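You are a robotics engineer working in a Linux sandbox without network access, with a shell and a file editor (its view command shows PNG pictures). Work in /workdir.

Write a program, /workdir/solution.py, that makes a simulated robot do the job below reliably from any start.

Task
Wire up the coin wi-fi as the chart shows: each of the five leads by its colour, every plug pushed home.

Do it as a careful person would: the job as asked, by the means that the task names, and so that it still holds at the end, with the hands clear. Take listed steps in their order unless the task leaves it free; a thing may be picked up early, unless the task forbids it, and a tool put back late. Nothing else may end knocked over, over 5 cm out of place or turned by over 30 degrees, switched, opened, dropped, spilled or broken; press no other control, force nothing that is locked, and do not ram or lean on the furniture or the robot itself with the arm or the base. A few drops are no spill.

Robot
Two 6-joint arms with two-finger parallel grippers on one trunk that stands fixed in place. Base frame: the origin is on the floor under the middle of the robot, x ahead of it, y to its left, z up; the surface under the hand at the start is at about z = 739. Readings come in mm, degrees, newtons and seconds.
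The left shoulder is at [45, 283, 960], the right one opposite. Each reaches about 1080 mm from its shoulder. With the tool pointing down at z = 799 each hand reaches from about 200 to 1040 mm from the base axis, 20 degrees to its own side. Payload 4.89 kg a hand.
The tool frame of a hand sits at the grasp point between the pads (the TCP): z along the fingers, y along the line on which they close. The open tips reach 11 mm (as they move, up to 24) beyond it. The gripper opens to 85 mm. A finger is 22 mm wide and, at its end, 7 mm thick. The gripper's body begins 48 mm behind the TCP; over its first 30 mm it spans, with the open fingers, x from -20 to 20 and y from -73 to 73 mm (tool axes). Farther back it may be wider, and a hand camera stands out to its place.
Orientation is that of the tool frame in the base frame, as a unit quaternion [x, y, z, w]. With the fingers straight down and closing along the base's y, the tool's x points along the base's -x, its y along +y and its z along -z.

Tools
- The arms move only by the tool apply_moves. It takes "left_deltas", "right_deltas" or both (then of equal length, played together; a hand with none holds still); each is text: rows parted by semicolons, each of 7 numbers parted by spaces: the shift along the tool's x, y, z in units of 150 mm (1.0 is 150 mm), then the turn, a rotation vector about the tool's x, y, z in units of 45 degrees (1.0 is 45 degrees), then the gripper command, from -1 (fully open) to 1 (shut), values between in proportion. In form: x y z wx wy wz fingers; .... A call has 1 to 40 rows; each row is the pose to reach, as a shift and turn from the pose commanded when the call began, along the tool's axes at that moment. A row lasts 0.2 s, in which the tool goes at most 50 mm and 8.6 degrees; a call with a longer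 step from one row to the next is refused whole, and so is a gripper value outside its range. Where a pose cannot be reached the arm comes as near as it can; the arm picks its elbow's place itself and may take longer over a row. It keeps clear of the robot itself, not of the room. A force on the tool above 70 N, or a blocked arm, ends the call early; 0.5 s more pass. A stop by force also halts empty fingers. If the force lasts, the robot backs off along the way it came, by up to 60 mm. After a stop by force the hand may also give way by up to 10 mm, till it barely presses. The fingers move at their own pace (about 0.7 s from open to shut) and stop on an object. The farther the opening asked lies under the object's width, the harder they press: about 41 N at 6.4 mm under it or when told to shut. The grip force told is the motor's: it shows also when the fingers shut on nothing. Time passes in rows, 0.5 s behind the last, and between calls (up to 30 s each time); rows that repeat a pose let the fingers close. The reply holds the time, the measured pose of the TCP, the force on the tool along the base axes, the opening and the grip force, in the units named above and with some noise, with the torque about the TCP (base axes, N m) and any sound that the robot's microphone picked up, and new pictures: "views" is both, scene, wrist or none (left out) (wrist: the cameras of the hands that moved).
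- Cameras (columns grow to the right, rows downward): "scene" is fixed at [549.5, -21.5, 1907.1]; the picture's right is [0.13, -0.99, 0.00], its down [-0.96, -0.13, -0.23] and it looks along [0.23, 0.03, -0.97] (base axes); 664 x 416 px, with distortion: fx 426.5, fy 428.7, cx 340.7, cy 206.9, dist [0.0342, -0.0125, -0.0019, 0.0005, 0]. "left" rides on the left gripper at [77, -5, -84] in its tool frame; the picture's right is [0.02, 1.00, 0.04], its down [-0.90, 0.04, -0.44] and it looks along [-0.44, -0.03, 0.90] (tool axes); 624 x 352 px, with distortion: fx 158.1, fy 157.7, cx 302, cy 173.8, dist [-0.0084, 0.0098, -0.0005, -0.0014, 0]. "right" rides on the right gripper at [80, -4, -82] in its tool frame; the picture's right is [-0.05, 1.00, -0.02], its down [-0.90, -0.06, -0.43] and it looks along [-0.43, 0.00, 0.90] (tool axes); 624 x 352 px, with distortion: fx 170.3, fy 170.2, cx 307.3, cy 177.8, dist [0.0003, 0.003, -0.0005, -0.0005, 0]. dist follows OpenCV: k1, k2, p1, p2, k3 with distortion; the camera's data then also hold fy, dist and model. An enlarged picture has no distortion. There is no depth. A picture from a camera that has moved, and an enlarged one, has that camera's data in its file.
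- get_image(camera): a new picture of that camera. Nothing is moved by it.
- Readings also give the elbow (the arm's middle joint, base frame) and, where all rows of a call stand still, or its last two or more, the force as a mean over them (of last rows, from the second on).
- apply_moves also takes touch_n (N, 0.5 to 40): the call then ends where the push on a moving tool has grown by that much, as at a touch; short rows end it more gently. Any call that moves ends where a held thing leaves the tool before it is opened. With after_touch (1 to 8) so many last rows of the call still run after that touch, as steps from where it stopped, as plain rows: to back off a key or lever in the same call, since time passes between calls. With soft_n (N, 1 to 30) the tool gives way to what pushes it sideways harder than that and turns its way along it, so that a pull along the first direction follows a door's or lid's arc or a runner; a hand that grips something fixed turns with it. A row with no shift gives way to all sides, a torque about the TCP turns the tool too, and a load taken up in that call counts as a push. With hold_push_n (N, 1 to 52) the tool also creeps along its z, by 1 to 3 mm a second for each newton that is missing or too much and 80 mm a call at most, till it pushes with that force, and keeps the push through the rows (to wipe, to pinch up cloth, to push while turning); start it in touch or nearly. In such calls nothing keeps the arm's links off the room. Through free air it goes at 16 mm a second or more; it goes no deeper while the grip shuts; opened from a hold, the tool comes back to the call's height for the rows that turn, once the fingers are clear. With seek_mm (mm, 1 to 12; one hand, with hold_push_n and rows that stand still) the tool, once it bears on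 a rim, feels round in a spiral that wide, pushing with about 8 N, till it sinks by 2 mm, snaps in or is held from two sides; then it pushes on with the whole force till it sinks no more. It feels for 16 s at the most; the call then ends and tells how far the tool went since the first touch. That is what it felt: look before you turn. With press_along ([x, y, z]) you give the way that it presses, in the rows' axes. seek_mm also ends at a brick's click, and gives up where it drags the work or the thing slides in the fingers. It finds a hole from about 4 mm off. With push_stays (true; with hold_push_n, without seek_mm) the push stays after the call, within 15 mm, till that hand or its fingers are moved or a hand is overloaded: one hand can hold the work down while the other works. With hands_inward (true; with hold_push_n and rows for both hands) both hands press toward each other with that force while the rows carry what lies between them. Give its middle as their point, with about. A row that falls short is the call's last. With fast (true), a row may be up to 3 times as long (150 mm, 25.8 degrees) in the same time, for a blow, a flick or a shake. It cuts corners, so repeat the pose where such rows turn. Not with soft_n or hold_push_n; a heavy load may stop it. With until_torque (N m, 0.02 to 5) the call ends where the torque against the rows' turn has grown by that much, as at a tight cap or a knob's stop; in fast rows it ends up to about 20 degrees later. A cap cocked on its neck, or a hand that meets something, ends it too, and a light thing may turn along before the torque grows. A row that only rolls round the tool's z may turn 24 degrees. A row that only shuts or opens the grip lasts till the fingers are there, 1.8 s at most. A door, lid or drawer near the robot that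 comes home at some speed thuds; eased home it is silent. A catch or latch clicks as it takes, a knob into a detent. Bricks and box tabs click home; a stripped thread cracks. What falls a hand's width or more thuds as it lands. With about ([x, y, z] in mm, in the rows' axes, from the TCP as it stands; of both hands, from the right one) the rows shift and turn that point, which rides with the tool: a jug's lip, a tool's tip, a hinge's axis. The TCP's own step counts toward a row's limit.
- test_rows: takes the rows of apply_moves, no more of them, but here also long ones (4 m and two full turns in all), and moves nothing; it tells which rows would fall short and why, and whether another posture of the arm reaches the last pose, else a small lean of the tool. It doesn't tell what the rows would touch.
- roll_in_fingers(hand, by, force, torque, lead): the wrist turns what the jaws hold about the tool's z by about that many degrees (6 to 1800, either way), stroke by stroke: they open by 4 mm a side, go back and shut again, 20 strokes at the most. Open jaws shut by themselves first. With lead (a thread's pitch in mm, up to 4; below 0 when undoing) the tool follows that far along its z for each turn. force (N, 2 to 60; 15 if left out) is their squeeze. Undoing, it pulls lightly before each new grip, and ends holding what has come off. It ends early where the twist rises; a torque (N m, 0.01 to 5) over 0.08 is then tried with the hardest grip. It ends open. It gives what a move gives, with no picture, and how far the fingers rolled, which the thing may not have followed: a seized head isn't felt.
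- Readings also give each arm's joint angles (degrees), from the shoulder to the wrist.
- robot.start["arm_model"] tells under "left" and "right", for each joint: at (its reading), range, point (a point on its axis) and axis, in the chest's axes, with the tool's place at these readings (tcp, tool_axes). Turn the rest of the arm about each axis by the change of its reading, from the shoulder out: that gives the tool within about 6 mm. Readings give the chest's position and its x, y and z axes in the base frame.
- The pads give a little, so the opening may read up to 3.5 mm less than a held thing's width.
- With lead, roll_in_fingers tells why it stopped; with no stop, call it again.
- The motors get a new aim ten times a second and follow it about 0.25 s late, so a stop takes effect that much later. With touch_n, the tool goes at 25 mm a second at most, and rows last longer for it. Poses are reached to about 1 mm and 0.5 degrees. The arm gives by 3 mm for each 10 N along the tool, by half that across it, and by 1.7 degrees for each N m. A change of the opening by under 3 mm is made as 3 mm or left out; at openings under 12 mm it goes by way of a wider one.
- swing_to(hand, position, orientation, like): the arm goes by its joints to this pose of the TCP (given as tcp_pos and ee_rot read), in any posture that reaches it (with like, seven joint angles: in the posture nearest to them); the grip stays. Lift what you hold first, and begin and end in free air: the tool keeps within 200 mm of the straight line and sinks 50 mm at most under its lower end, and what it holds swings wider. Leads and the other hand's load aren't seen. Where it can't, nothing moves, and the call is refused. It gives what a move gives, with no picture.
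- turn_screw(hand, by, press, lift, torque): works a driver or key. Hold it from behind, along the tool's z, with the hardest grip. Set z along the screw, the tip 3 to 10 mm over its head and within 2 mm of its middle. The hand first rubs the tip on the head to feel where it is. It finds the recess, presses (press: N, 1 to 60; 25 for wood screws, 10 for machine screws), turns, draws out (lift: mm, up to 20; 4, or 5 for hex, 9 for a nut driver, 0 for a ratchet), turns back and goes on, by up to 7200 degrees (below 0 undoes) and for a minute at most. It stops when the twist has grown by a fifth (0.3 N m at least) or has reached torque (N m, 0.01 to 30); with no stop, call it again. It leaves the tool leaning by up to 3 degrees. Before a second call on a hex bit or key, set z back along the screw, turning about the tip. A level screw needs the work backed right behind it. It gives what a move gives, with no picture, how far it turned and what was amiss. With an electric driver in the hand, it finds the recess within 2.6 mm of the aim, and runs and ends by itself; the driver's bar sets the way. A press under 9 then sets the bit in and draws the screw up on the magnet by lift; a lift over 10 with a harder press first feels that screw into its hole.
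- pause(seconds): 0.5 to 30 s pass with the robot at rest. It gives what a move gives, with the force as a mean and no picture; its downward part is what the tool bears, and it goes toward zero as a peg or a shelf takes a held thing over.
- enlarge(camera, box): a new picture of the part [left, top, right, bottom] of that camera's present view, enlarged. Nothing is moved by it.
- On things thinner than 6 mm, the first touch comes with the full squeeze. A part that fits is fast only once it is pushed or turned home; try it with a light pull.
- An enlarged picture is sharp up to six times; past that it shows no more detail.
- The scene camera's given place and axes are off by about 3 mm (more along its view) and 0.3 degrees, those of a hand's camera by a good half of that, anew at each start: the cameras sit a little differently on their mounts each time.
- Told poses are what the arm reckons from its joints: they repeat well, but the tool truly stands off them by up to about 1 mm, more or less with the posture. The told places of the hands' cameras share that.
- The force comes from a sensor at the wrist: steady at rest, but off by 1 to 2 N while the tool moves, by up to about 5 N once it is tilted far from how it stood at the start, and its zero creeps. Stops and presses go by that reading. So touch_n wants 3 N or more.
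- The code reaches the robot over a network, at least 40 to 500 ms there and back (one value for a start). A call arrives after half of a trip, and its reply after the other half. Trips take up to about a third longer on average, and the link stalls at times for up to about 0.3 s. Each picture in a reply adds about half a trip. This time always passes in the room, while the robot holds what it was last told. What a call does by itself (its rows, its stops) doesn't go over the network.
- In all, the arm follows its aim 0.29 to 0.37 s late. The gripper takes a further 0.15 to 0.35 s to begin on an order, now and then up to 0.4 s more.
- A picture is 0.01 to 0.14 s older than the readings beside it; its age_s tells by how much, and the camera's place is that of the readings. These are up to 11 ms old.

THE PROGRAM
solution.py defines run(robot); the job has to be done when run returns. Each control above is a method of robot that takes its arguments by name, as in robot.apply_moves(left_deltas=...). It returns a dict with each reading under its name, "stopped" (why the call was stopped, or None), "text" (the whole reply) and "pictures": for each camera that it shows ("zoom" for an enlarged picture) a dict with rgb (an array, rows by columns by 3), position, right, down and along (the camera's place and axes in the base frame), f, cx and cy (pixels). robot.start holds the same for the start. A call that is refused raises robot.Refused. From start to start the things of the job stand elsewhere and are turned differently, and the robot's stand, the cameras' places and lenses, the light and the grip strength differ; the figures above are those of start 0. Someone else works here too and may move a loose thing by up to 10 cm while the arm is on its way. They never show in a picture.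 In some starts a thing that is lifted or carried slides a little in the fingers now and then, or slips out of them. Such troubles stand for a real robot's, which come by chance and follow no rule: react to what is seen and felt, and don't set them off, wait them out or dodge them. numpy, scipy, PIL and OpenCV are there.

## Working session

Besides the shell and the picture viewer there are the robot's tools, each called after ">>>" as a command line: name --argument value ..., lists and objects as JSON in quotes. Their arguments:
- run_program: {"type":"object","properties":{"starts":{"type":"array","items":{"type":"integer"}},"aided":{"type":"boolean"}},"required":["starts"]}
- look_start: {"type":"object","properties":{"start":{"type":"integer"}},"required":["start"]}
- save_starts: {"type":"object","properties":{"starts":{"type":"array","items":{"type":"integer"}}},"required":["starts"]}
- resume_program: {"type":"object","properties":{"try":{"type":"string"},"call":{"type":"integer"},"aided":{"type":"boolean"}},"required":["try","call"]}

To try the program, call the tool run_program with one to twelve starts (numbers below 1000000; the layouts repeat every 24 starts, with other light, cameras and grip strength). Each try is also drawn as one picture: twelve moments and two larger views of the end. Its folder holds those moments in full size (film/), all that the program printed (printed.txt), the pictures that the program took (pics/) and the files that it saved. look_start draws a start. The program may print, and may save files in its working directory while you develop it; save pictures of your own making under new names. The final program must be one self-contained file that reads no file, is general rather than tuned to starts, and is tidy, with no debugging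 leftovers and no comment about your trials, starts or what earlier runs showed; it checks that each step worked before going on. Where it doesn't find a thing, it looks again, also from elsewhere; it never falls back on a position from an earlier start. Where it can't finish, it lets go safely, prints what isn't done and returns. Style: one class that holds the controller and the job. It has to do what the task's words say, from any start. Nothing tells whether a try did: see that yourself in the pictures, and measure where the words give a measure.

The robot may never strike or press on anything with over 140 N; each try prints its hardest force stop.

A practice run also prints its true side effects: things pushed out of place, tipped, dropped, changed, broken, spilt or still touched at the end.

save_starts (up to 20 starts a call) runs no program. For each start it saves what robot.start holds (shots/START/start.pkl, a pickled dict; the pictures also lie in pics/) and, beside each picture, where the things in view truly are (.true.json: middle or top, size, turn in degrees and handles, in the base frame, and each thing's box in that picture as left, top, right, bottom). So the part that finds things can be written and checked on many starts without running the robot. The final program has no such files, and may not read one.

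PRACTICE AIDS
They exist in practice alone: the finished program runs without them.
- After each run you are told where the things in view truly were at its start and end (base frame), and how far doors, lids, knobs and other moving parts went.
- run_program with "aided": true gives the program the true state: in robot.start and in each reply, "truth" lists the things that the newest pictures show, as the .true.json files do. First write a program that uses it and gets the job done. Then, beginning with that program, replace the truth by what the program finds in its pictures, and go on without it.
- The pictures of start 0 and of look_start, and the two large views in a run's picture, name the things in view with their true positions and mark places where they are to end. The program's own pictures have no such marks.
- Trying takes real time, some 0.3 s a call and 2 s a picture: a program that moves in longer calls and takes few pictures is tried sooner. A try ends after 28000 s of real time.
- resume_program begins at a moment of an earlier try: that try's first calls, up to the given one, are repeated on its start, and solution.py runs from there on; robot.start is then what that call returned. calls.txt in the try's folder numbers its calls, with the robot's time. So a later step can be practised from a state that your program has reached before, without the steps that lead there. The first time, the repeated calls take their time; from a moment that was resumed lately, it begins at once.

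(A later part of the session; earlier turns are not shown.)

View /workdir/v/a.png

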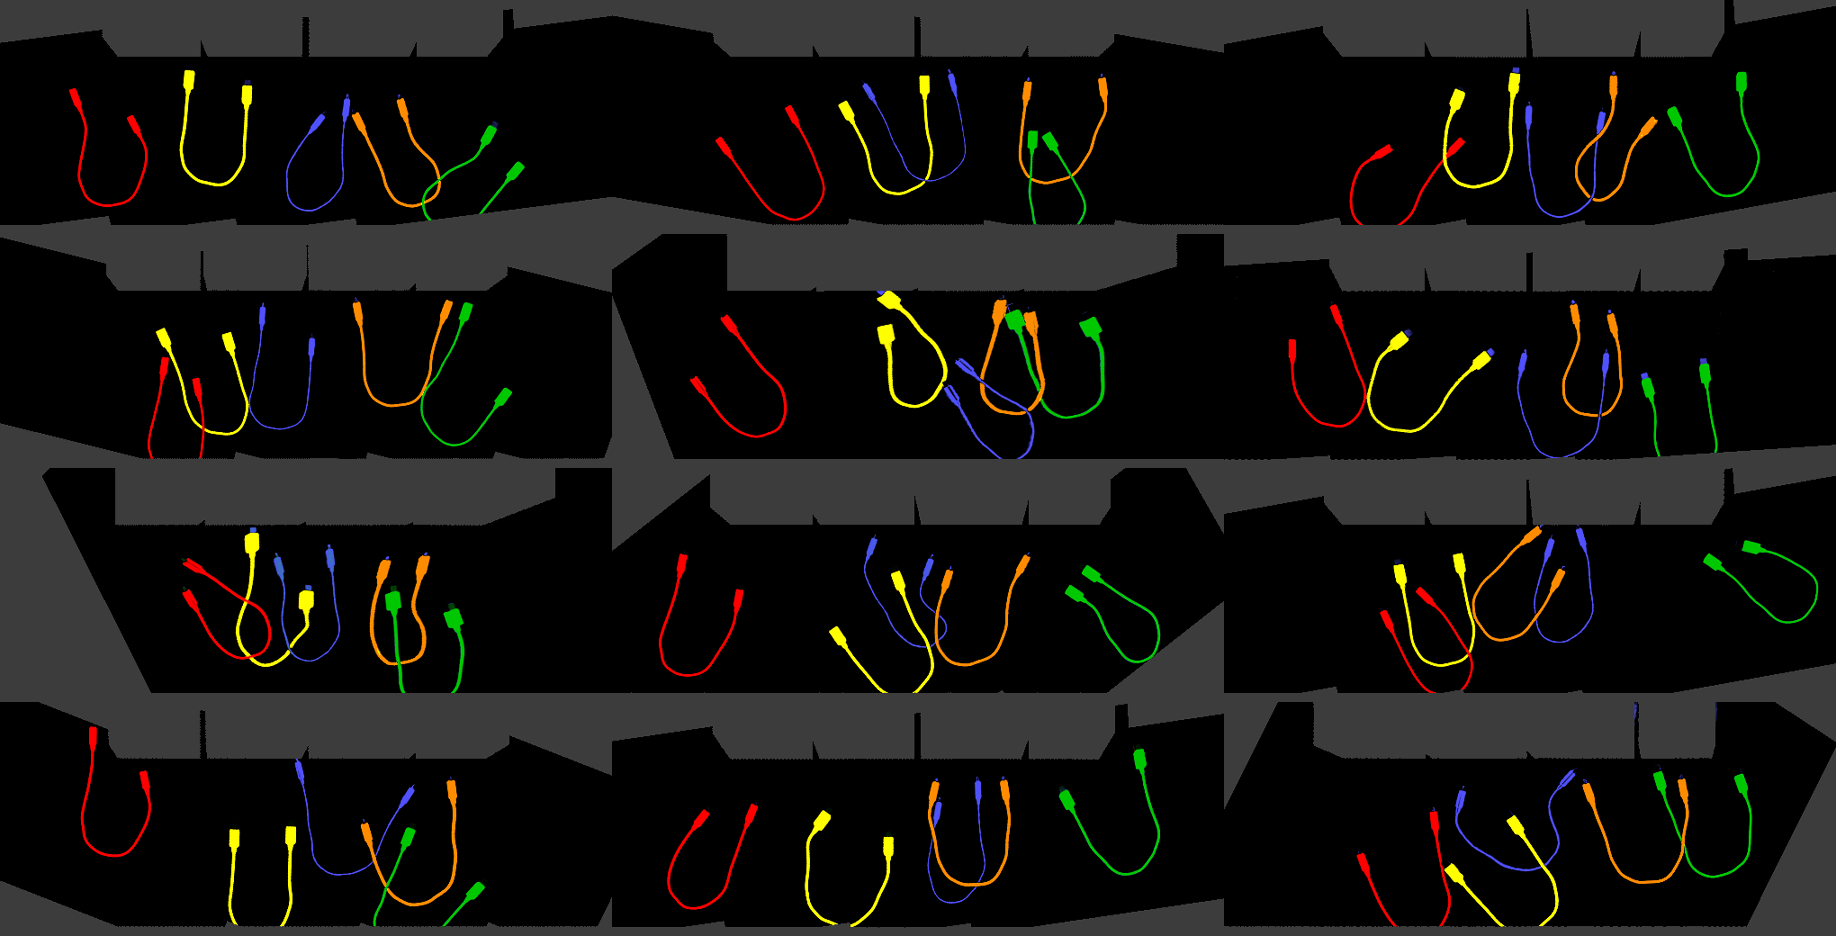

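```bash
cd /workdir && ls -la && cat vis.py
```

```text
total 88
drwxr-xr-x  8 agent agent  4096 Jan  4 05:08 .
drwxr-xr-x 22 root  root   4096 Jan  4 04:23 ..
drwxr-xr-x  2 agent agent  4096 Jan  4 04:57 __pycache__
-rw-r--r--  1 agent agent  1885 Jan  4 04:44 base.py
-rw-r--r--  1 agent agent  3625 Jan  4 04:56 base2.py
-rw-r--r--  1 agent agent  1426 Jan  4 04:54 geo.py
-rw-r--r--  1 agent agent   592 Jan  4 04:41 mont.py
drwxr-xr-x  2 agent agent  4096 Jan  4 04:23 pics
-rw-r--r--  1 agent agent  2972 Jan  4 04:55 row.py
drwxr-xr-x 18 agent agent  4096 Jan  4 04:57 runs
drwxr-xr-x 46 agent agent  4096 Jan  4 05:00 shots
-rw-r--r--  1 agent agent  1258 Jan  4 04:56 solution.py
drwxr-xr-x  3 agent agent  4096 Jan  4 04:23 start0
-rw-r--r--  1 agent agent   329 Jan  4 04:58 t1.py
-rw-r--r--  1 agent agent  1518 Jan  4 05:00 t2.py
-rw-r--r--  1 agent agent  2348 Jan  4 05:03 t3.py
-rw-r--r--  1 agent agent  2208 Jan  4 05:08 t4.py
drwxr-xr-x  2 agent agent  4096 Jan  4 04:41 v
-rw-r--r--  1 agent agent 15375 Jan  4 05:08 vis.py
import cv2
import numpy as np
from scipy.optimize import least_squares, minimize
from scipy.spatial.transform import Rotation
from types import SimpleNamespace as Record

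UNITS = {
    "modem": (270, 400, 100, 85),
    "power": (100, 250, 110, 89),
    "timer": (-80, 80, 90, 168),
    "aerial": (-210, -100, 100, 85),
}
CHART = {
    "red": (360, 225),
    "orange": (125, -130),
    "yellow": (310, 50),
    "green": (-50, -180),
    "black": (175, 0),
}
COLOURS = tuple(CHART)
SOCKET_Z = 45.0
BARREL = Record(width=12.0, length=29.0, nose=9.5, flat=False)
LAN = Record(width=15.0, length=28.0, nose=12.5, flat=True)
KIND = {"red": BARREL, "orange": BARREL, "yellow": LAN, "green": LAN, "black": BARREL}
RELIEF = 10.0
CHROMA = np.array([[1.15, 0.75], [0.62, 1.3], [0.24, 1.5], [-0.65, 0.28]])
TOP = (-285, 100, -480, 640)
UP = np.array([0.0, 0.0, 1.0])


def turn(yaw=0.0, pitch=0.0, roll=0.0):
    """Axes of a thing that points along x, turned left by yaw, raised by pitch and rolled (degrees)."""
    return Rotation.from_euler("ZYX", [yaw, -pitch, roll], degrees=True).as_matrix()


def ramp(value, zero, one):
    return np.clip((value - zero) / (one - zero), 0, 1)


def grid(*axes):
    return np.stack(np.meshgrid(*axes, indexing="ij"), -1).astype(float)


def make_view(picture, origin=(0, 0, 0), axes=np.eye(3)):
    """A picture with its camera, told in the frame that has this origin and these axes."""
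    return Record(
        rgb=picture["rgb"],
        eye=(picture["position"] - np.asarray(origin)) @ axes,
        axes=axes.T @ np.c_[picture["right"], picture["down"], picture["along"]],
        f=np.array([picture["f"], picture.get("fy", picture["f"])]),
        centre=np.array([picture["cx"], picture["cy"]]),
        dist=picture.get("dist"),
    )


def project(view, points):
    local = (np.asarray(points, float) - view.eye) @ view.axes
    xy = local[..., :2] / np.maximum(local[..., 2:], 1.0)
    if view.dist is not None:
        r2 = np.minimum((xy * xy).sum(-1, keepdims=True), 4.0)
        xy = xy * (1 + view.dist[0] * r2 + view.dist[1] * r2 * r2)
    return xy * view.f + view.centre


def on_level(view, pixels, z):
    """Where the rays through these pixels meet the level z."""
    xy = (np.asarray(pixels, float) - view.centre) / view.f
    ray = np.concatenate([xy, np.ones_like(xy[..., :1])], -1) @ view.axes.T
    return view.eye + ray * (z - view.eye[2]) / np.minimum(ray[..., 2:], -1e-3)


def sample(image, pixels, outside=0.0):
    """Bilinear values of a float image at pixels[..., 2]."""
    at = pixels.astype(np.float32)
    at = at if at.ndim == 3 else at.reshape(1, -1, 2)
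    values = cv2.remap(image, at, None, cv2.INTER_LINEAR, borderValue=(outside,) * 4)
    return values.reshape(pixels.shape[:-1] + image.shape[2:])


def fill_hull(image, pixels, value):
    hull = cv2.convexHull(np.clip(pixels.reshape(-1, 2), -2e4, 2e4).round().astype(np.int32))
    cv2.fillConvexPoly(image, hull, value)


def find_row(view, table_z):
    """Place and yaw of the row of units in an overview, and how well they match (0 to 1)."""
    rgb = cv2.GaussianBlur(view.rgb.astype(np.float32), (0, 0), 0.8) + 4
    r, g, b = np.moveaxis(rgb, 2, 0)
    peak = rgb.max(2)
    light = rgb.mean(2) / np.percentile(rgb.mean(2), 97)
    plain = ramp(rgb.min(2) / peak, 0.64, 0.79)
    looks = {
        "modem": plain * ramp(light, 0.55, 0.8),
        "power": ramp(light, 0.42, 0.25),
        "timer": ramp((b - r) / peak, 0.3, 0.55) * ramp((b - g) / peak, 0, 0.1) * ramp(peak, 45, 75),
        "aerial": plain * ramp(abs(light - 0.5), 0.3, 0.1),
    }
    shapes = []
    for name, (y0, y1, depth, height) in UNITS.items():
        along = np.linspace(y0 + 4, y1 - 4, 12)
        top = grid(np.linspace(4, depth - 4, 8), along, [height]).reshape(-1, 3)
        around = np.r_[grid([depth + 5], along, [height]), grid([-8], along, [0])].reshape(-1, 3)
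        shapes.append((looks[name].astype(np.float32), top, around, 0.4 if name == "timer" else 0.2))

    def misfit(pose):
        axes, origin = turn(pose[2]), np.r_[pose[:2], table_z]
        return -sum(weight * (sample(look, project(view, top @ axes.T + origin)).mean()
                              - 0.5 * sample(look, project(view, around @ axes.T + origin)).mean())
                    for look, top, around, weight in shapes)

    blue = cv2.morphologyEx((looks["timer"] > 0.5).astype(np.uint8), cv2.MORPH_OPEN, np.ones((3, 3)))
    _, _, stats, middles = cv2.connectedComponentsWithStats(blue)
    guesses = [np.r_[(on_level(view, middle, table_z + 140) - back * turn(yaw)[:, 0])[:2], yaw]
               for middle, area in zip(middles[1:], stats[1:, 4]) if area > 300
               for yaw in range(-60, 61, 6) for back in (10, 30, 50)]
    steps = np.r_[np.zeros((1, 3)), np.diag([10, 10, 3])]
    fits = [minimize(misfit, guess, method="Nelder-Mead",
                     options={"initial_simplex": guess + steps, "xatol": 0.1, "fatol": 1e-4})
            for guess in sorted(guesses, key=misfit)[:3]]
    best = min(fits, key=lambda fit: fit.fun, default=None)
    return (None, 0.0) if best is None else (best.x, -best.fun)


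def find_sockets(view):
    """(y, pixel) of the empty sockets that the view shows, searched round where they should be."""
    step, reach = 0.25, 24
    grey = view.rgb.astype(np.float32).mean(2)
    y, z = np.moveaxis(grid(*[np.arange(-9, 9.1, step)] * 2), 2, 0)
    found = []
    for colour, places in CHART.items():
        out = np.maximum(abs(y) - 6.4, abs(z) - 4.5) if KIND[colour].flat else np.hypot(y, z) - 3.2
        hole, rim = ramp(out, 0.2, -0.2), ramp(abs(out - 0.3), 0.55, 0.15)
        for place in places:
            dark_face = UNITS["power"][0] < place < UNITS["power"][1]
            pattern = cv2.GaussianBlur((rim if dark_face else -hole).astype(np.float32), (0, 0), 1.0)
            span = np.arange(-reach, reach, step)
            face = grid([0], place + span, SOCKET_Z + span)[0]
            patch = sample(grey, project(view, face), -1.0)
            match = cv2.matchTemplate(patch, pattern, cv2.TM_CCOEFF_NORMED)
            half = len(pattern) // 2
            match[cv2.erode(patch, np.ones(pattern.shape))[half:-half, half:-half] < 0] = 0
            _, score, _, (column, row) = cv2.minMaxLoc(match)
            if score > (0.6 if dark_face else 0.8):
                found.append((place, project(view, face[row + half, column + half])))
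    return found


def chroma(rgb):
    log = np.log(rgb + 6)
    return np.stack([log[..., 0] - log[..., 1], (log[..., 0] + log[..., 1]) / 2 - log[..., 2]], -1)


def bearing(offset):
    return np.degrees(np.arctan2(offset[..., 0], offset[..., 1]))


def read_colours(view):
    """Adds where the view shows the free top, and how each pixel differs from the wood there."""
    height, width = view.rgb.shape[:2]
    spot = on_level(view, grid(np.arange(height), np.arange(width))[..., ::-1], 0.0)
    top = ((spot[..., 0] > TOP[0]) & (spot[..., 0] < TOP[1])
           & (spot[..., 1] > TOP[2]) & (spot[..., 1] < TOP[3])).astype(np.uint8)
    for y0, y1, depth, tall in UNITS.values():
        fill_hull(top, project(view, grid([-3, depth + 5], [y0 - 4, y1 + 4], [0, tall + 3])), 0)
    view.top = top > 0
    rgb = cv2.GaussianBlur(view.rgb.astype(np.float32), (0, 0), 0.7)
    wood = np.median(rgb[view.top] if view.top.any() else rgb.reshape(-1, 3), 0)
    view.wood = chroma(wood)
    view.offset = chroma(rgb) - view.wood
    middle = on_level(view, [width / 2, height / 2], 0.0)
    shrink = max(1.0, 3 * view.f[0] / np.linalg.norm(middle - view.eye))
    peak = rgb.max(2)
    small = cv2.resize(np.where(view.top, peak, wood.max()), None, fx=1 / shrink, fy=1 / shrink,
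                       interpolation=cv2.INTER_AREA)
    view.light = peak / (cv2.resize(cv2.medianBlur(small.astype(np.uint8), 15), (width, height)) + 1.0)
    return view


def learn_hues(views, hues, spread):
    """Moves each lead's bearing from the wood's colour to the peak that the views show near it."""
    offsets = np.concatenate([view.offset[view.top] for view in views])
    strong = offsets[np.linalg.norm(offsets, axis=1) > 0.55]
    angles = np.arange(-180, 180.0)
    counts = np.histogram(bearing(strong), np.arange(-180.5, 180))[0].astype(np.float32)
    counts = np.sqrt(cv2.GaussianBlur(counts[None], (0, 0), 2.5)[0])
    shifts = np.arange(-2 * spread, 2 * spread + 1.0)
    fits = [(np.interp(hue + shifts, angles, counts) + 1) * np.exp(-0.5 * (shifts / spread) ** 2) for hue in hues]
    apart = (hues[1] + shifts[:, None]) - (hues[2] + shifts) > 0.6 * (hues[1] - hues[2])
    orange, yellow = np.unravel_index(np.argmax((fits[1][:, None] + fits[2]) * apart), apart.shape)
    return hues + shifts[[np.argmax(fits[0]), orange, yellow, np.argmax(fits[3])]]


def segment(view, hues):
    """Adds view.leads: for each colour, how surely each pixel shows that lead (0 to 1)."""
    size = np.linalg.norm(view.offset, axis=2)
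    off = abs((bearing(view.offset)[..., None] - hues + 180) % 360 - 180)
    nearest = off.argmin(2)
    sure = ramp(size / np.array([0.42, 0.34, 0.36, 0.42])[nearest], 0.6, 1.4) * ramp(off.min(2), 45, 30)
    sure *= ramp(view.light, 0.2, 0.35)
    greyer = -(view.offset @ view.wood) / (view.wood @ view.wood)
    black = ramp(view.light, 0.72, 0.52) * ramp(greyer, 0.25, 0.55) * (1 - sure)
    view.leads = [(mask * view.top).astype(np.float32) for mask in [sure * (nearest == k) for k in range(4)] + [black]]
    return view


def plan_of(views, x0, x1, y0, y1, step):
    """The leads as seen from above, each cell taken from the view that has it nearest its middle."""
    cells = grid(np.arange(x0, x1, step), np.arange(y0, y1, step), [6.0])[:, :, 0]
    leads = np.zeros((len(COLOURS),) + cells.shape[:2], np.float32)
    best = np.zeros(cells.shape[:2])
    for view in views:
        pixels = project(view, cells)
        inside = np.minimum(pixels, np.array(view.rgb.shape[1::-1]) - 1 - pixels).min(2)
        take = (inside > best) & (sample(view.top.astype(np.float32), pixels) > 0.5)
        best[take] = inside[take]
        for layer, mask in zip(leads, view.leads):
            layer[take] = sample(mask, pixels)[take]
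    return Record(cells=cells, step=step, leads=leads, seen=best > 0)


def find_plugs(plan, colour):
    """Lying plugs of this colour in a plan, best first. A plug's place is the middle of its body's front."""
    kind, own = KIND[colour], plan.leads[COLOURS.index(colour)]
    bare = plan.seen * (1 - np.minimum(plan.leads.sum(0), 1)).astype(np.float32)
    span = np.arange(-(36 // plan.step), 36 // plan.step + 1) * plan.step
    best, best_yaw = np.full(own.shape, -1.0), np.zeros(own.shape)
    for yaw in range(-180, 180, 10):
        a, b = np.moveaxis(grid(span, span) @ turn(yaw)[:2, :2], 2, 0)
        out = np.maximum(abs(a) - kind.length / 2, abs(b) - kind.width / 2)
        body, tail = ramp(out, 0.5, -1.0), (a < -kind.length / 2) & (a > -kind.length / 2 - 18) & (abs(b) < 2.2)
        side = (out > 3) & (out < 8) & (abs(b) > 7)
        ahead = (a > kind.length / 2 + 3) & (a < kind.length / 2 + 12) & (abs(b) < 6)
        body, tail, side, ahead = [(part / part.sum()).astype(np.float32) for part in (body, tail, side, ahead)]
        score = (cv2.filter2D(own, -1, 0.75 * body + 0.25 * tail - 0.7 * side - 0.35 * ahead)
                 - cv2.filter2D(bare, -1, 0.6 * body + 0.1 * tail))
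        best_yaw[score > best] = yaw
        best = np.maximum(best, score)
    plugs = []
    while len(plugs) < 4 and best.max() > 0.3:
        cell = np.unravel_index(best.argmax(), best.shape)
        axes = turn(best_yaw[cell])
        plugs.append(Record(colour=colour, place=plan.cells[cell] + axes[:, 0] * kind.length / 2,
                            yaw=best_yaw[cell], pitch=0.0, roll=0.0, score=best[cell]))
        local = (plan.cells - plan.cells[cell]) @ axes
        best[(abs(local[..., 0]) < kind.length) & (abs(local[..., 1]) < 10)] = -1
    return plugs


def plug_parts(kind):
    """Corners of the two convex coloured parts, the body and the cord's sleeve, in the plug's axes."""
    ring = np.array([[0, np.cos(t), np.sin(t)] for t in np.arange(16) * np.pi / 8])
    rim = ring * 6.05
    if kind.flat:
        rim = ring * 1.0 + np.sign(ring.round(3)) * [0, kind.width / 2 - 1, 5]
    back = np.array([-kind.length, 0, 0])
    return np.r_[rim, rim + back], np.r_[ring * 3.8 + back, ring * 2.8 + back - [RELIEF, 0, 0]]


def outside_of(corners, pixels):
    """About how far (px) each pixel lies outside the convex hull of the corners; negative inside."""
    hull = corners[cv2.convexHull(corners.astype(np.float32), returnPoints=False)[:, 0]]
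    edge = np.roll(hull, -1, 0) - hull
    normal = np.c_[edge[:, 1], -edge[:, 0]] / (np.linalg.norm(edge, axis=1, keepdims=True) + 1e-9)
    return (pixels @ normal.T - (hull * normal).sum(1)).max(1)


def fit_plug(views, guess):
    """Fits the plug's outline to one or two close views. With one, it is taken to lie on the top."""
    kind, index = KIND[guess.colour], COLOURS.index(guess.colour)
    parts = plug_parts(kind)
    side = turn(guess.yaw)[:, 1]
    start = np.r_[guess.place, guess.yaw, guess.pitch, guess.roll, 0.0]

    def outlines(pose, k):
        axes, place = turn(*pose[3:6]), pose[:3] + side * pose[6] * k
        return [project(views[k], part @ axes.T + place) for part in parts]

    def misfit(pose, marks, soft):
        rows = []
        for k, (pixels, scale, own, weight) in enumerate(marks):
            out = np.minimum(*[outside_of(outline, pixels) for outline in outlines(pose, k)]) * scale
            rows.append(weight * (0.5 - 0.5 * np.tanh(out / soft) - own))
        lowest = (parts[0] @ turn(*pose[3:6])[2]).min() + pose[2]
        firm = (0.05, 0.03, 0.04) if len(views) > 1 else (10.0, 0.5, 0.2)
        return np.concatenate(rows + [np.multiply(firm, [lowest, pose[4], pose[5]]), [0.3 * pose[6]]])

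    pose = start
    for soft, band, pitch in ((2.0, 8.0, 1.0), (0.8, 3.5, 0.6), (0.4, 1.5, 0.45)):
        marks = []
        for k, view in enumerate(views):
            scale = np.linalg.norm(pose[:3] - view.eye) / view.f[0]
            body, sleeve = outlines(pose, k)
            low, high = np.r_[body, sleeve].min(0) - band / scale, np.r_[body, sleeve].max(0) + band / scale
            pixels = grid(*[np.arange(a, b, pitch / scale) for a, b in zip(low, high)]).reshape(-1, 2)
            pixels = pixels[abs(np.minimum(outside_of(body, pixels), outside_of(sleeve, pixels))) * scale < band]
            own = sample(view.leads[index], pixels)
            other = sample(sum(view.leads), pixels) - own
            weight = sample(view.top.astype(np.float32), pixels) * (1 - 0.7 * np.clip(other, 0, 1)) * pitch
            marks.append((pixels, scale, own, weight))
        pose = start + least_squares(lambda change: misfit(start + change, marks, soft), pose - start,
                                     x_scale=[1, 1, 1, 3, 3, 3, 1], max_nfev=25, ftol=1e-4).x
    cover = []
    for k, view in enumerate(views):
        inside = np.zeros(view.top.shape, np.uint8)
        fill_hull(inside, outlines(pose, k)[0], 1)
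        cover.append(view.leads[index][(inside > 0) & view.top].sum() / max(((inside > 0) & view.top).sum(), 1))
    return Record(colour=guess.colour, place=pose[:3], yaw=pose[3], pitch=pose[4], roll=pose[5] * kind.flat,
                  score=min(cover))
```

```bash
cd /workdir && cat base2.py && cat t4.py && cat solution.py && cat geo.py mont.py && ls runs
```

```text
import sys; sys.path.insert(0,'/workdir')
import numpy as np, cv2, pickle, os, json
from scipy.spatial.transform import Rotation as Rot
from geo import proj, ax, UP
from row import find_row

def toolR(yaw, tilt, roll=0):
    R0 = np.array([[-1.,0,0],[0,1,0],[0,0,-1]])
    return Rot.from_euler('z', yaw, degrees=True).as_matrix() @ Rot.from_euler('x', roll, degrees=True).as_matrix() @ Rot.from_euler('y', -tilt, degrees=True).as_matrix() @ R0

class B:
    def __init__(s, robot):
        s.r = robot; s.last = robot.start; s.grip = {'left': -1., 'right': -1.}; s.n = 0
        s.cmd = {h: s.pose(h) for h in s.grip}; s.log=[]
        s.cam = {}
        for h in s.grip:
            if h in robot.start['pictures']:
                c = robot.start['pictures'][h]; p, R = s.pose(h)
                s.cam[h] = {**{k:v for k,v in c.items() if k!='rgb'}, 'position': R.T@(c['position']-p), **{k: R.T@c[k] for k in ('right','down','along')}}
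        s.scene = robot.start['pictures'].get('scene')
    def camera(s, h):
        if h == 'scene': return s.scene
        p, R = s.pose(h); c = s.cam[h]
        return {**c, 'position': p+R@c['position'], **{k: R@c[k] for k in ('right','down','along')}}
    def pose(s, h):
        return np.array(s.last[h+'_tcp_pos'], float), Rot.from_quat(s.last[h+'_ee_rot']).as_matrix()
    def take(s, rep):
        if 'left_tcp_pos' in rep or 'right_tcp_pos' in rep:
            s.last = {**s.last, **rep}
        return rep
    def moves(s, goals, step=45, hold=0, **kw):
        D = {}; n = 1
        for h,(p,R) in goals.items():
            p0, R0 = s.cmd[h]
            D[h] = (R0.T @ (np.asarray(p,float) - p0), Rot.from_matrix(R0.T @ R).as_rotvec(degrees=True))
            n = int(max(n, np.ceil(np.linalg.norm(D[h][0])/step), np.ceil(np.linalg.norm(D[h][1])/8)))
        args = {}
        for h,(d,w) in D.items():
            rows = [np.r_[d*k/n/150, w*k/n/45, s.grip[h]] for k in range(1, n+1)]
            rows += [rows[-1]]*hold
            args[h+'_deltas'] = '; '.join(' '.join(f'{v:.5f}' for v in r) for r in rows)
        rep = s.take(s.r.apply_moves(**args, **kw))
        for h,(p,R) in goals.items():
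            s.cmd[h] = s.pose(h) if rep['stopped'] else (np.asarray(p,float), R)
            print(h, 'to', np.round(p,1), 'err', np.round(s.pose(h)[0]-p,1), np.round(Rot.from_matrix(R.T@s.pose(h)[1]).as_rotvec(degrees=True),2), 'F', rep[h+'_ft_force'], 'w', rep[h+'_grip_width'], rep['stopped'], rep.get('heard'), 't', rep['t'])
        return rep
    def move(s, h, p=None, R=None, grip=None, **kw):
        if grip is not None: s.grip[h] = grip
        return s.moves({h: (s.cmd[h][0] if p is None else p, s.cmd[h][1] if R is None else R)}, **kw)
    def keep(s, tag, rep, cam, **extra):
        pic = rep['pictures'][cam]
        s.log.append(dict(tag=tag, pic=pic, truth=rep.get('truth'), state={k:v for k,v in s.last.items() if k not in('pictures','truth','text')}, **extra))
        return pic
    def zoom(s, cam, P, times, tag, **extra):
        c = s.camera(cam); u, v = proj(c, P); w, h = (664,416) if cam=='scene' else (624,352)
        hw = w/2/times; hh = h/2/times
        u = np.clip(u, hw, w-hw); v = np.clip(v, hh, h-hh)
        return s.keep(tag, s.r.enlarge(camera=cam, box=[int(round(x)) for x in (u-hw, v-hh, u+hw, v+hh)]), 'zoom', cam=cam, **extra) if False else s._z(cam,[int(round(x)) for x in (u-hw, v-hh, u+hw, v+hh)],tag,extra)
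    def _z(s, cam, box, tag, extra):
        return s.keep(tag, s.r.enlarge(camera=cam, box=box), 'zoom', camname=cam, **extra)
    def dump(s, **kw):
        pickle.dump(dict(log=s.log, **kw), open('log.pkl','wb'))
import pickle,glob,cv2,numpy as np,time,sys
from mont import mont
from vis import *
np.set_printoptions(suppress=True,precision=1,linewidth=200)
PAL=np.array([[255,0,0],[255,140,0],[255,255,0],[0,200,0],[80,80,255]],np.float32)
def paint(leads): return np.clip(np.tensordot(np.array(leads),PAL,(0,0)),0,255).astype(np.uint8)
ims=[]
for f in sorted(glob.glob('runs/007_*/log.pkl')):
    d=pickle.load(open(f,'rb'));q=d['q'];T=[t for t in d['truth'] if 'plug' in t['name']]
    z=np.median([t['centre'][2] for t in T])-6
    q,_=find_row(make_view(d['log'][0]['pic']),z)
    o=np.r_[q[:2],z];A=turn(q[2]);t0=time.time()
    V=[read_colours(make_view(e['pic'],o,A)) for e in d['log'] if e['tag']=='tile']
    wood=np.mean([v.wood for v in V],0);h0=bearing(CHROMA-wood);h=learn_hues(V,h0,8)
    for v in V: segment(v,h)
    plan=plan_of(V,-300,90,-420,600,1.5)
    im=paint(plan.leads);im[~plan.seen]=60;im=np.ascontiguousarray(im[::-1,::-1,::-1])
    out=[]
    for c in COLOURS:
        P=find_plugs(plan,c);s=''
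        for p in P:
            cen=p.place-turn(p.yaw)[:,0]*14.5
            t=min([t for t in T if t['name'].startswith(c)],key=lambda t:np.linalg.norm((t['centre']-o)@A-cen))
            e=np.linalg.norm((t['centre']-o)@A-cen);dy=(p.yaw-(t['yaw']+90-q[2])+180)%360-180
            s+=f' {p.score:.2f}'+('' if e<10 and abs(dy)<12 else f'!({e:.0f},{dy:.0f})')
        out.append(c[0]+s)
    print(f[9:16],h0.round(),(h-h0),' '.join(out),f'{time.time()-t0:.1f}s')
    ims.append(im)
    H={}
    for e in d['log']:
        if e['tag']=='top':
            t=e['target'];c=t['name'].split()[0];v=read_colours(make_view(e['pic'],o,A));h2=learn_hues([v],h,5);segment(v,h2)
            cen=(t['centre']-o)@A
            P=find_plugs(plan_of([v],cen[0]-60,cen[0]+60,cen[1]-60,cen[1]+60,1.0),c)
            if not P: print('   none',c,cen);continue
            p=min(P,key=lambda p:np.linalg.norm(p.place-cen));g=fit_plug([v],p)
            err=(g.place-turn(g.yaw)[:,0]*(13.0 if KIND[c].flat else 14.7)-cen)
            H.setdefault(e['camname'],[]).append(f"{c[0]}{err[:2]} {g.yaw-(t['yaw']+90-q[2]):.0f} {g.score:.2f}")
    for k,v in H.items(): print('     ',k,' '.join(v))
mont(ims,3,'v/a.png',0.9)
import sys; sys.path.insert(0,'/workdir')
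from base2 import *
def run(robot):
    b = B(robot)
    rep = b.moves({'left':([350,450,1050],toolR(0,0)),'right':([350,-450,1050],toolR(0,0))}, views='scene')
    pic = b.keep('scene', rep, 'scene')
    q, sc = find_row(pic); print(q, sc)
    n = ax(q[2]); l = np.cross(UP,n); o = np.r_[q[:2],740]
    T = rep['truth']; T = T['things'] if isinstance(T, dict) else T
    W = lambda x,y,z: o+x*n+y*l+z*UP
    for y in (-220,-20,200,420):
        b.zoom('scene', W(-120,y,0), pic['f']and 0.0+np.linalg.norm(W(-120,y,0)-pic['position'])/pic['f']/0.75, 'tile')
    P = sorted([t for t in T if 'plug' in t['name']], key=lambda t: (t['centre']-o)@l)
    for h, sel, ys in (('right', P[:6:2]+[P[3]], (-155,0)), ('left', P[:5:-1], (335,175))):
        for t in sel:
            R = toolR(q[2], -10); c = np.array(t['centre'])
            b.move(h, c+UP*300-R@b.cam[h]['position'], R, hold=1)
            b.zoom(h, c, 300/b.cam[h]['f']/0.4, 'top', target=t)
        for y in ys:
            R = toolR(q[2], 25)
            b.move(h, W(-110,y,130), R, hold=1)
            b.zoom(h, W(0,y,45), 260/b.cam[h]['f']/0.4, 'face', y=y)
        b.move(h, [350, 450 if h=='left' else -450, 1050], toolR(0,0))
    b.dump(q=q, truth=T)
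import json,cv2,numpy as np
def load(p):
    d=json.load(open(p+'.json'))
    d={k:(np.array(v,float) if isinstance(v,list) else v) for k,v in d.items()}
    d['rgb']=cv2.imread(p+'.png')[:,:,::-1].copy()
    return d
def ray(c,u,v):
    K=np.array([[c['f'],0,c['cx']],[0,c.get('fy',c['f']),c['cy']],[0,0,1]])
    x,y=cv2.undistortPoints(np.array([[[u,v]]],float),K,c.get('dist',np.zeros(5)))[0,0]
    d=c['right']*x+c['down']*y+c['along']
    return c['position'],d/np.linalg.norm(d)
def tri(obs):
    A=np.zeros((3,3));b=np.zeros(3);rs=[ray(*o) for o in obs]
    for p,d in rs:
        M=np.eye(3)-np.outer(d,d);A+=M;b+=M@p
    x=np.linalg.solve(A,b)
    return x.round(1),[round(float(np.linalg.norm(np.cross(x-p,d))),2) for p,d in rs]
def onz(c,u,v,z):
    p,d=ray(c,u,v);return p+d*(z-p[2])/d[2]
def proj(c,P):
    d=np.asarray(P,float)-c['position'];z=d@c['along'];x=d@c['right']/z;y=d@c['down']/z
    if 'dist' in c:
        k1,k2,p1,p2,k3=c['dist'];r2=x*x+y*y;g=1+k1*r2+k2*r2*r2+k3*r2**3
        x,y=x*g+2*p1*x*y+p2*(r2+2*x*x),y*g+p1*(r2+2*y*y)+2*p2*x*y
    return np.stack([c['cx']+c['f']*x,c['cy']+c.get('fy',c['f'])*y],-1)
def ortho(c,o,eu,ev,us,vs):
    P=np.asarray(o)+us[None,:,None]*eu+vs[:,None,None]*ev
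    m=proj(c,P).astype(np.float32)
    return cv2.remap(c['rgb'],m[...,0],m[...,1],cv2.INTER_CUBIC)
def ax(yaw): return np.array([np.cos(np.radians(yaw)), np.sin(np.radians(yaw)), 0])
UP=np.array([0,0,1.])
import sys,cv2,numpy as np
def mont(ims,cols,out,scale=1):
    ims=[cv2.resize(i,None,fx=scale,fy=scale,interpolation=cv2.INTER_CUBIC) if scale!=1 else i for i in ims]
    h=max(i.shape[0] for i in ims);w=max(i.shape[1] for i in ims)
    rows=(len(ims)+cols-1)//cols
    M=np.zeros((rows*h,cols*w,3),np.uint8)
    for k,i in enumerate(ims):
        M[k//cols*h:k//cols*h+i.shape[0],k%cols*w:k%cols*w+i.shape[1]]=i
    cv2.imwrite(out,M)
if __name__=='__main__':
    out,cols,scale=sys.argv[1],int(sys.argv[2]),float(sys.argv[3])
    mont([cv2.imread(f) for f in sys.argv[4:]],cols,out,scale)
003_start0
004_start0
005_start0
006_start0
007_start25
007_start27
007_start29
007_start30
007_start31
007_start32
007_start34
007_start38
007_start40
007_start42
007_start44
007_start45
```

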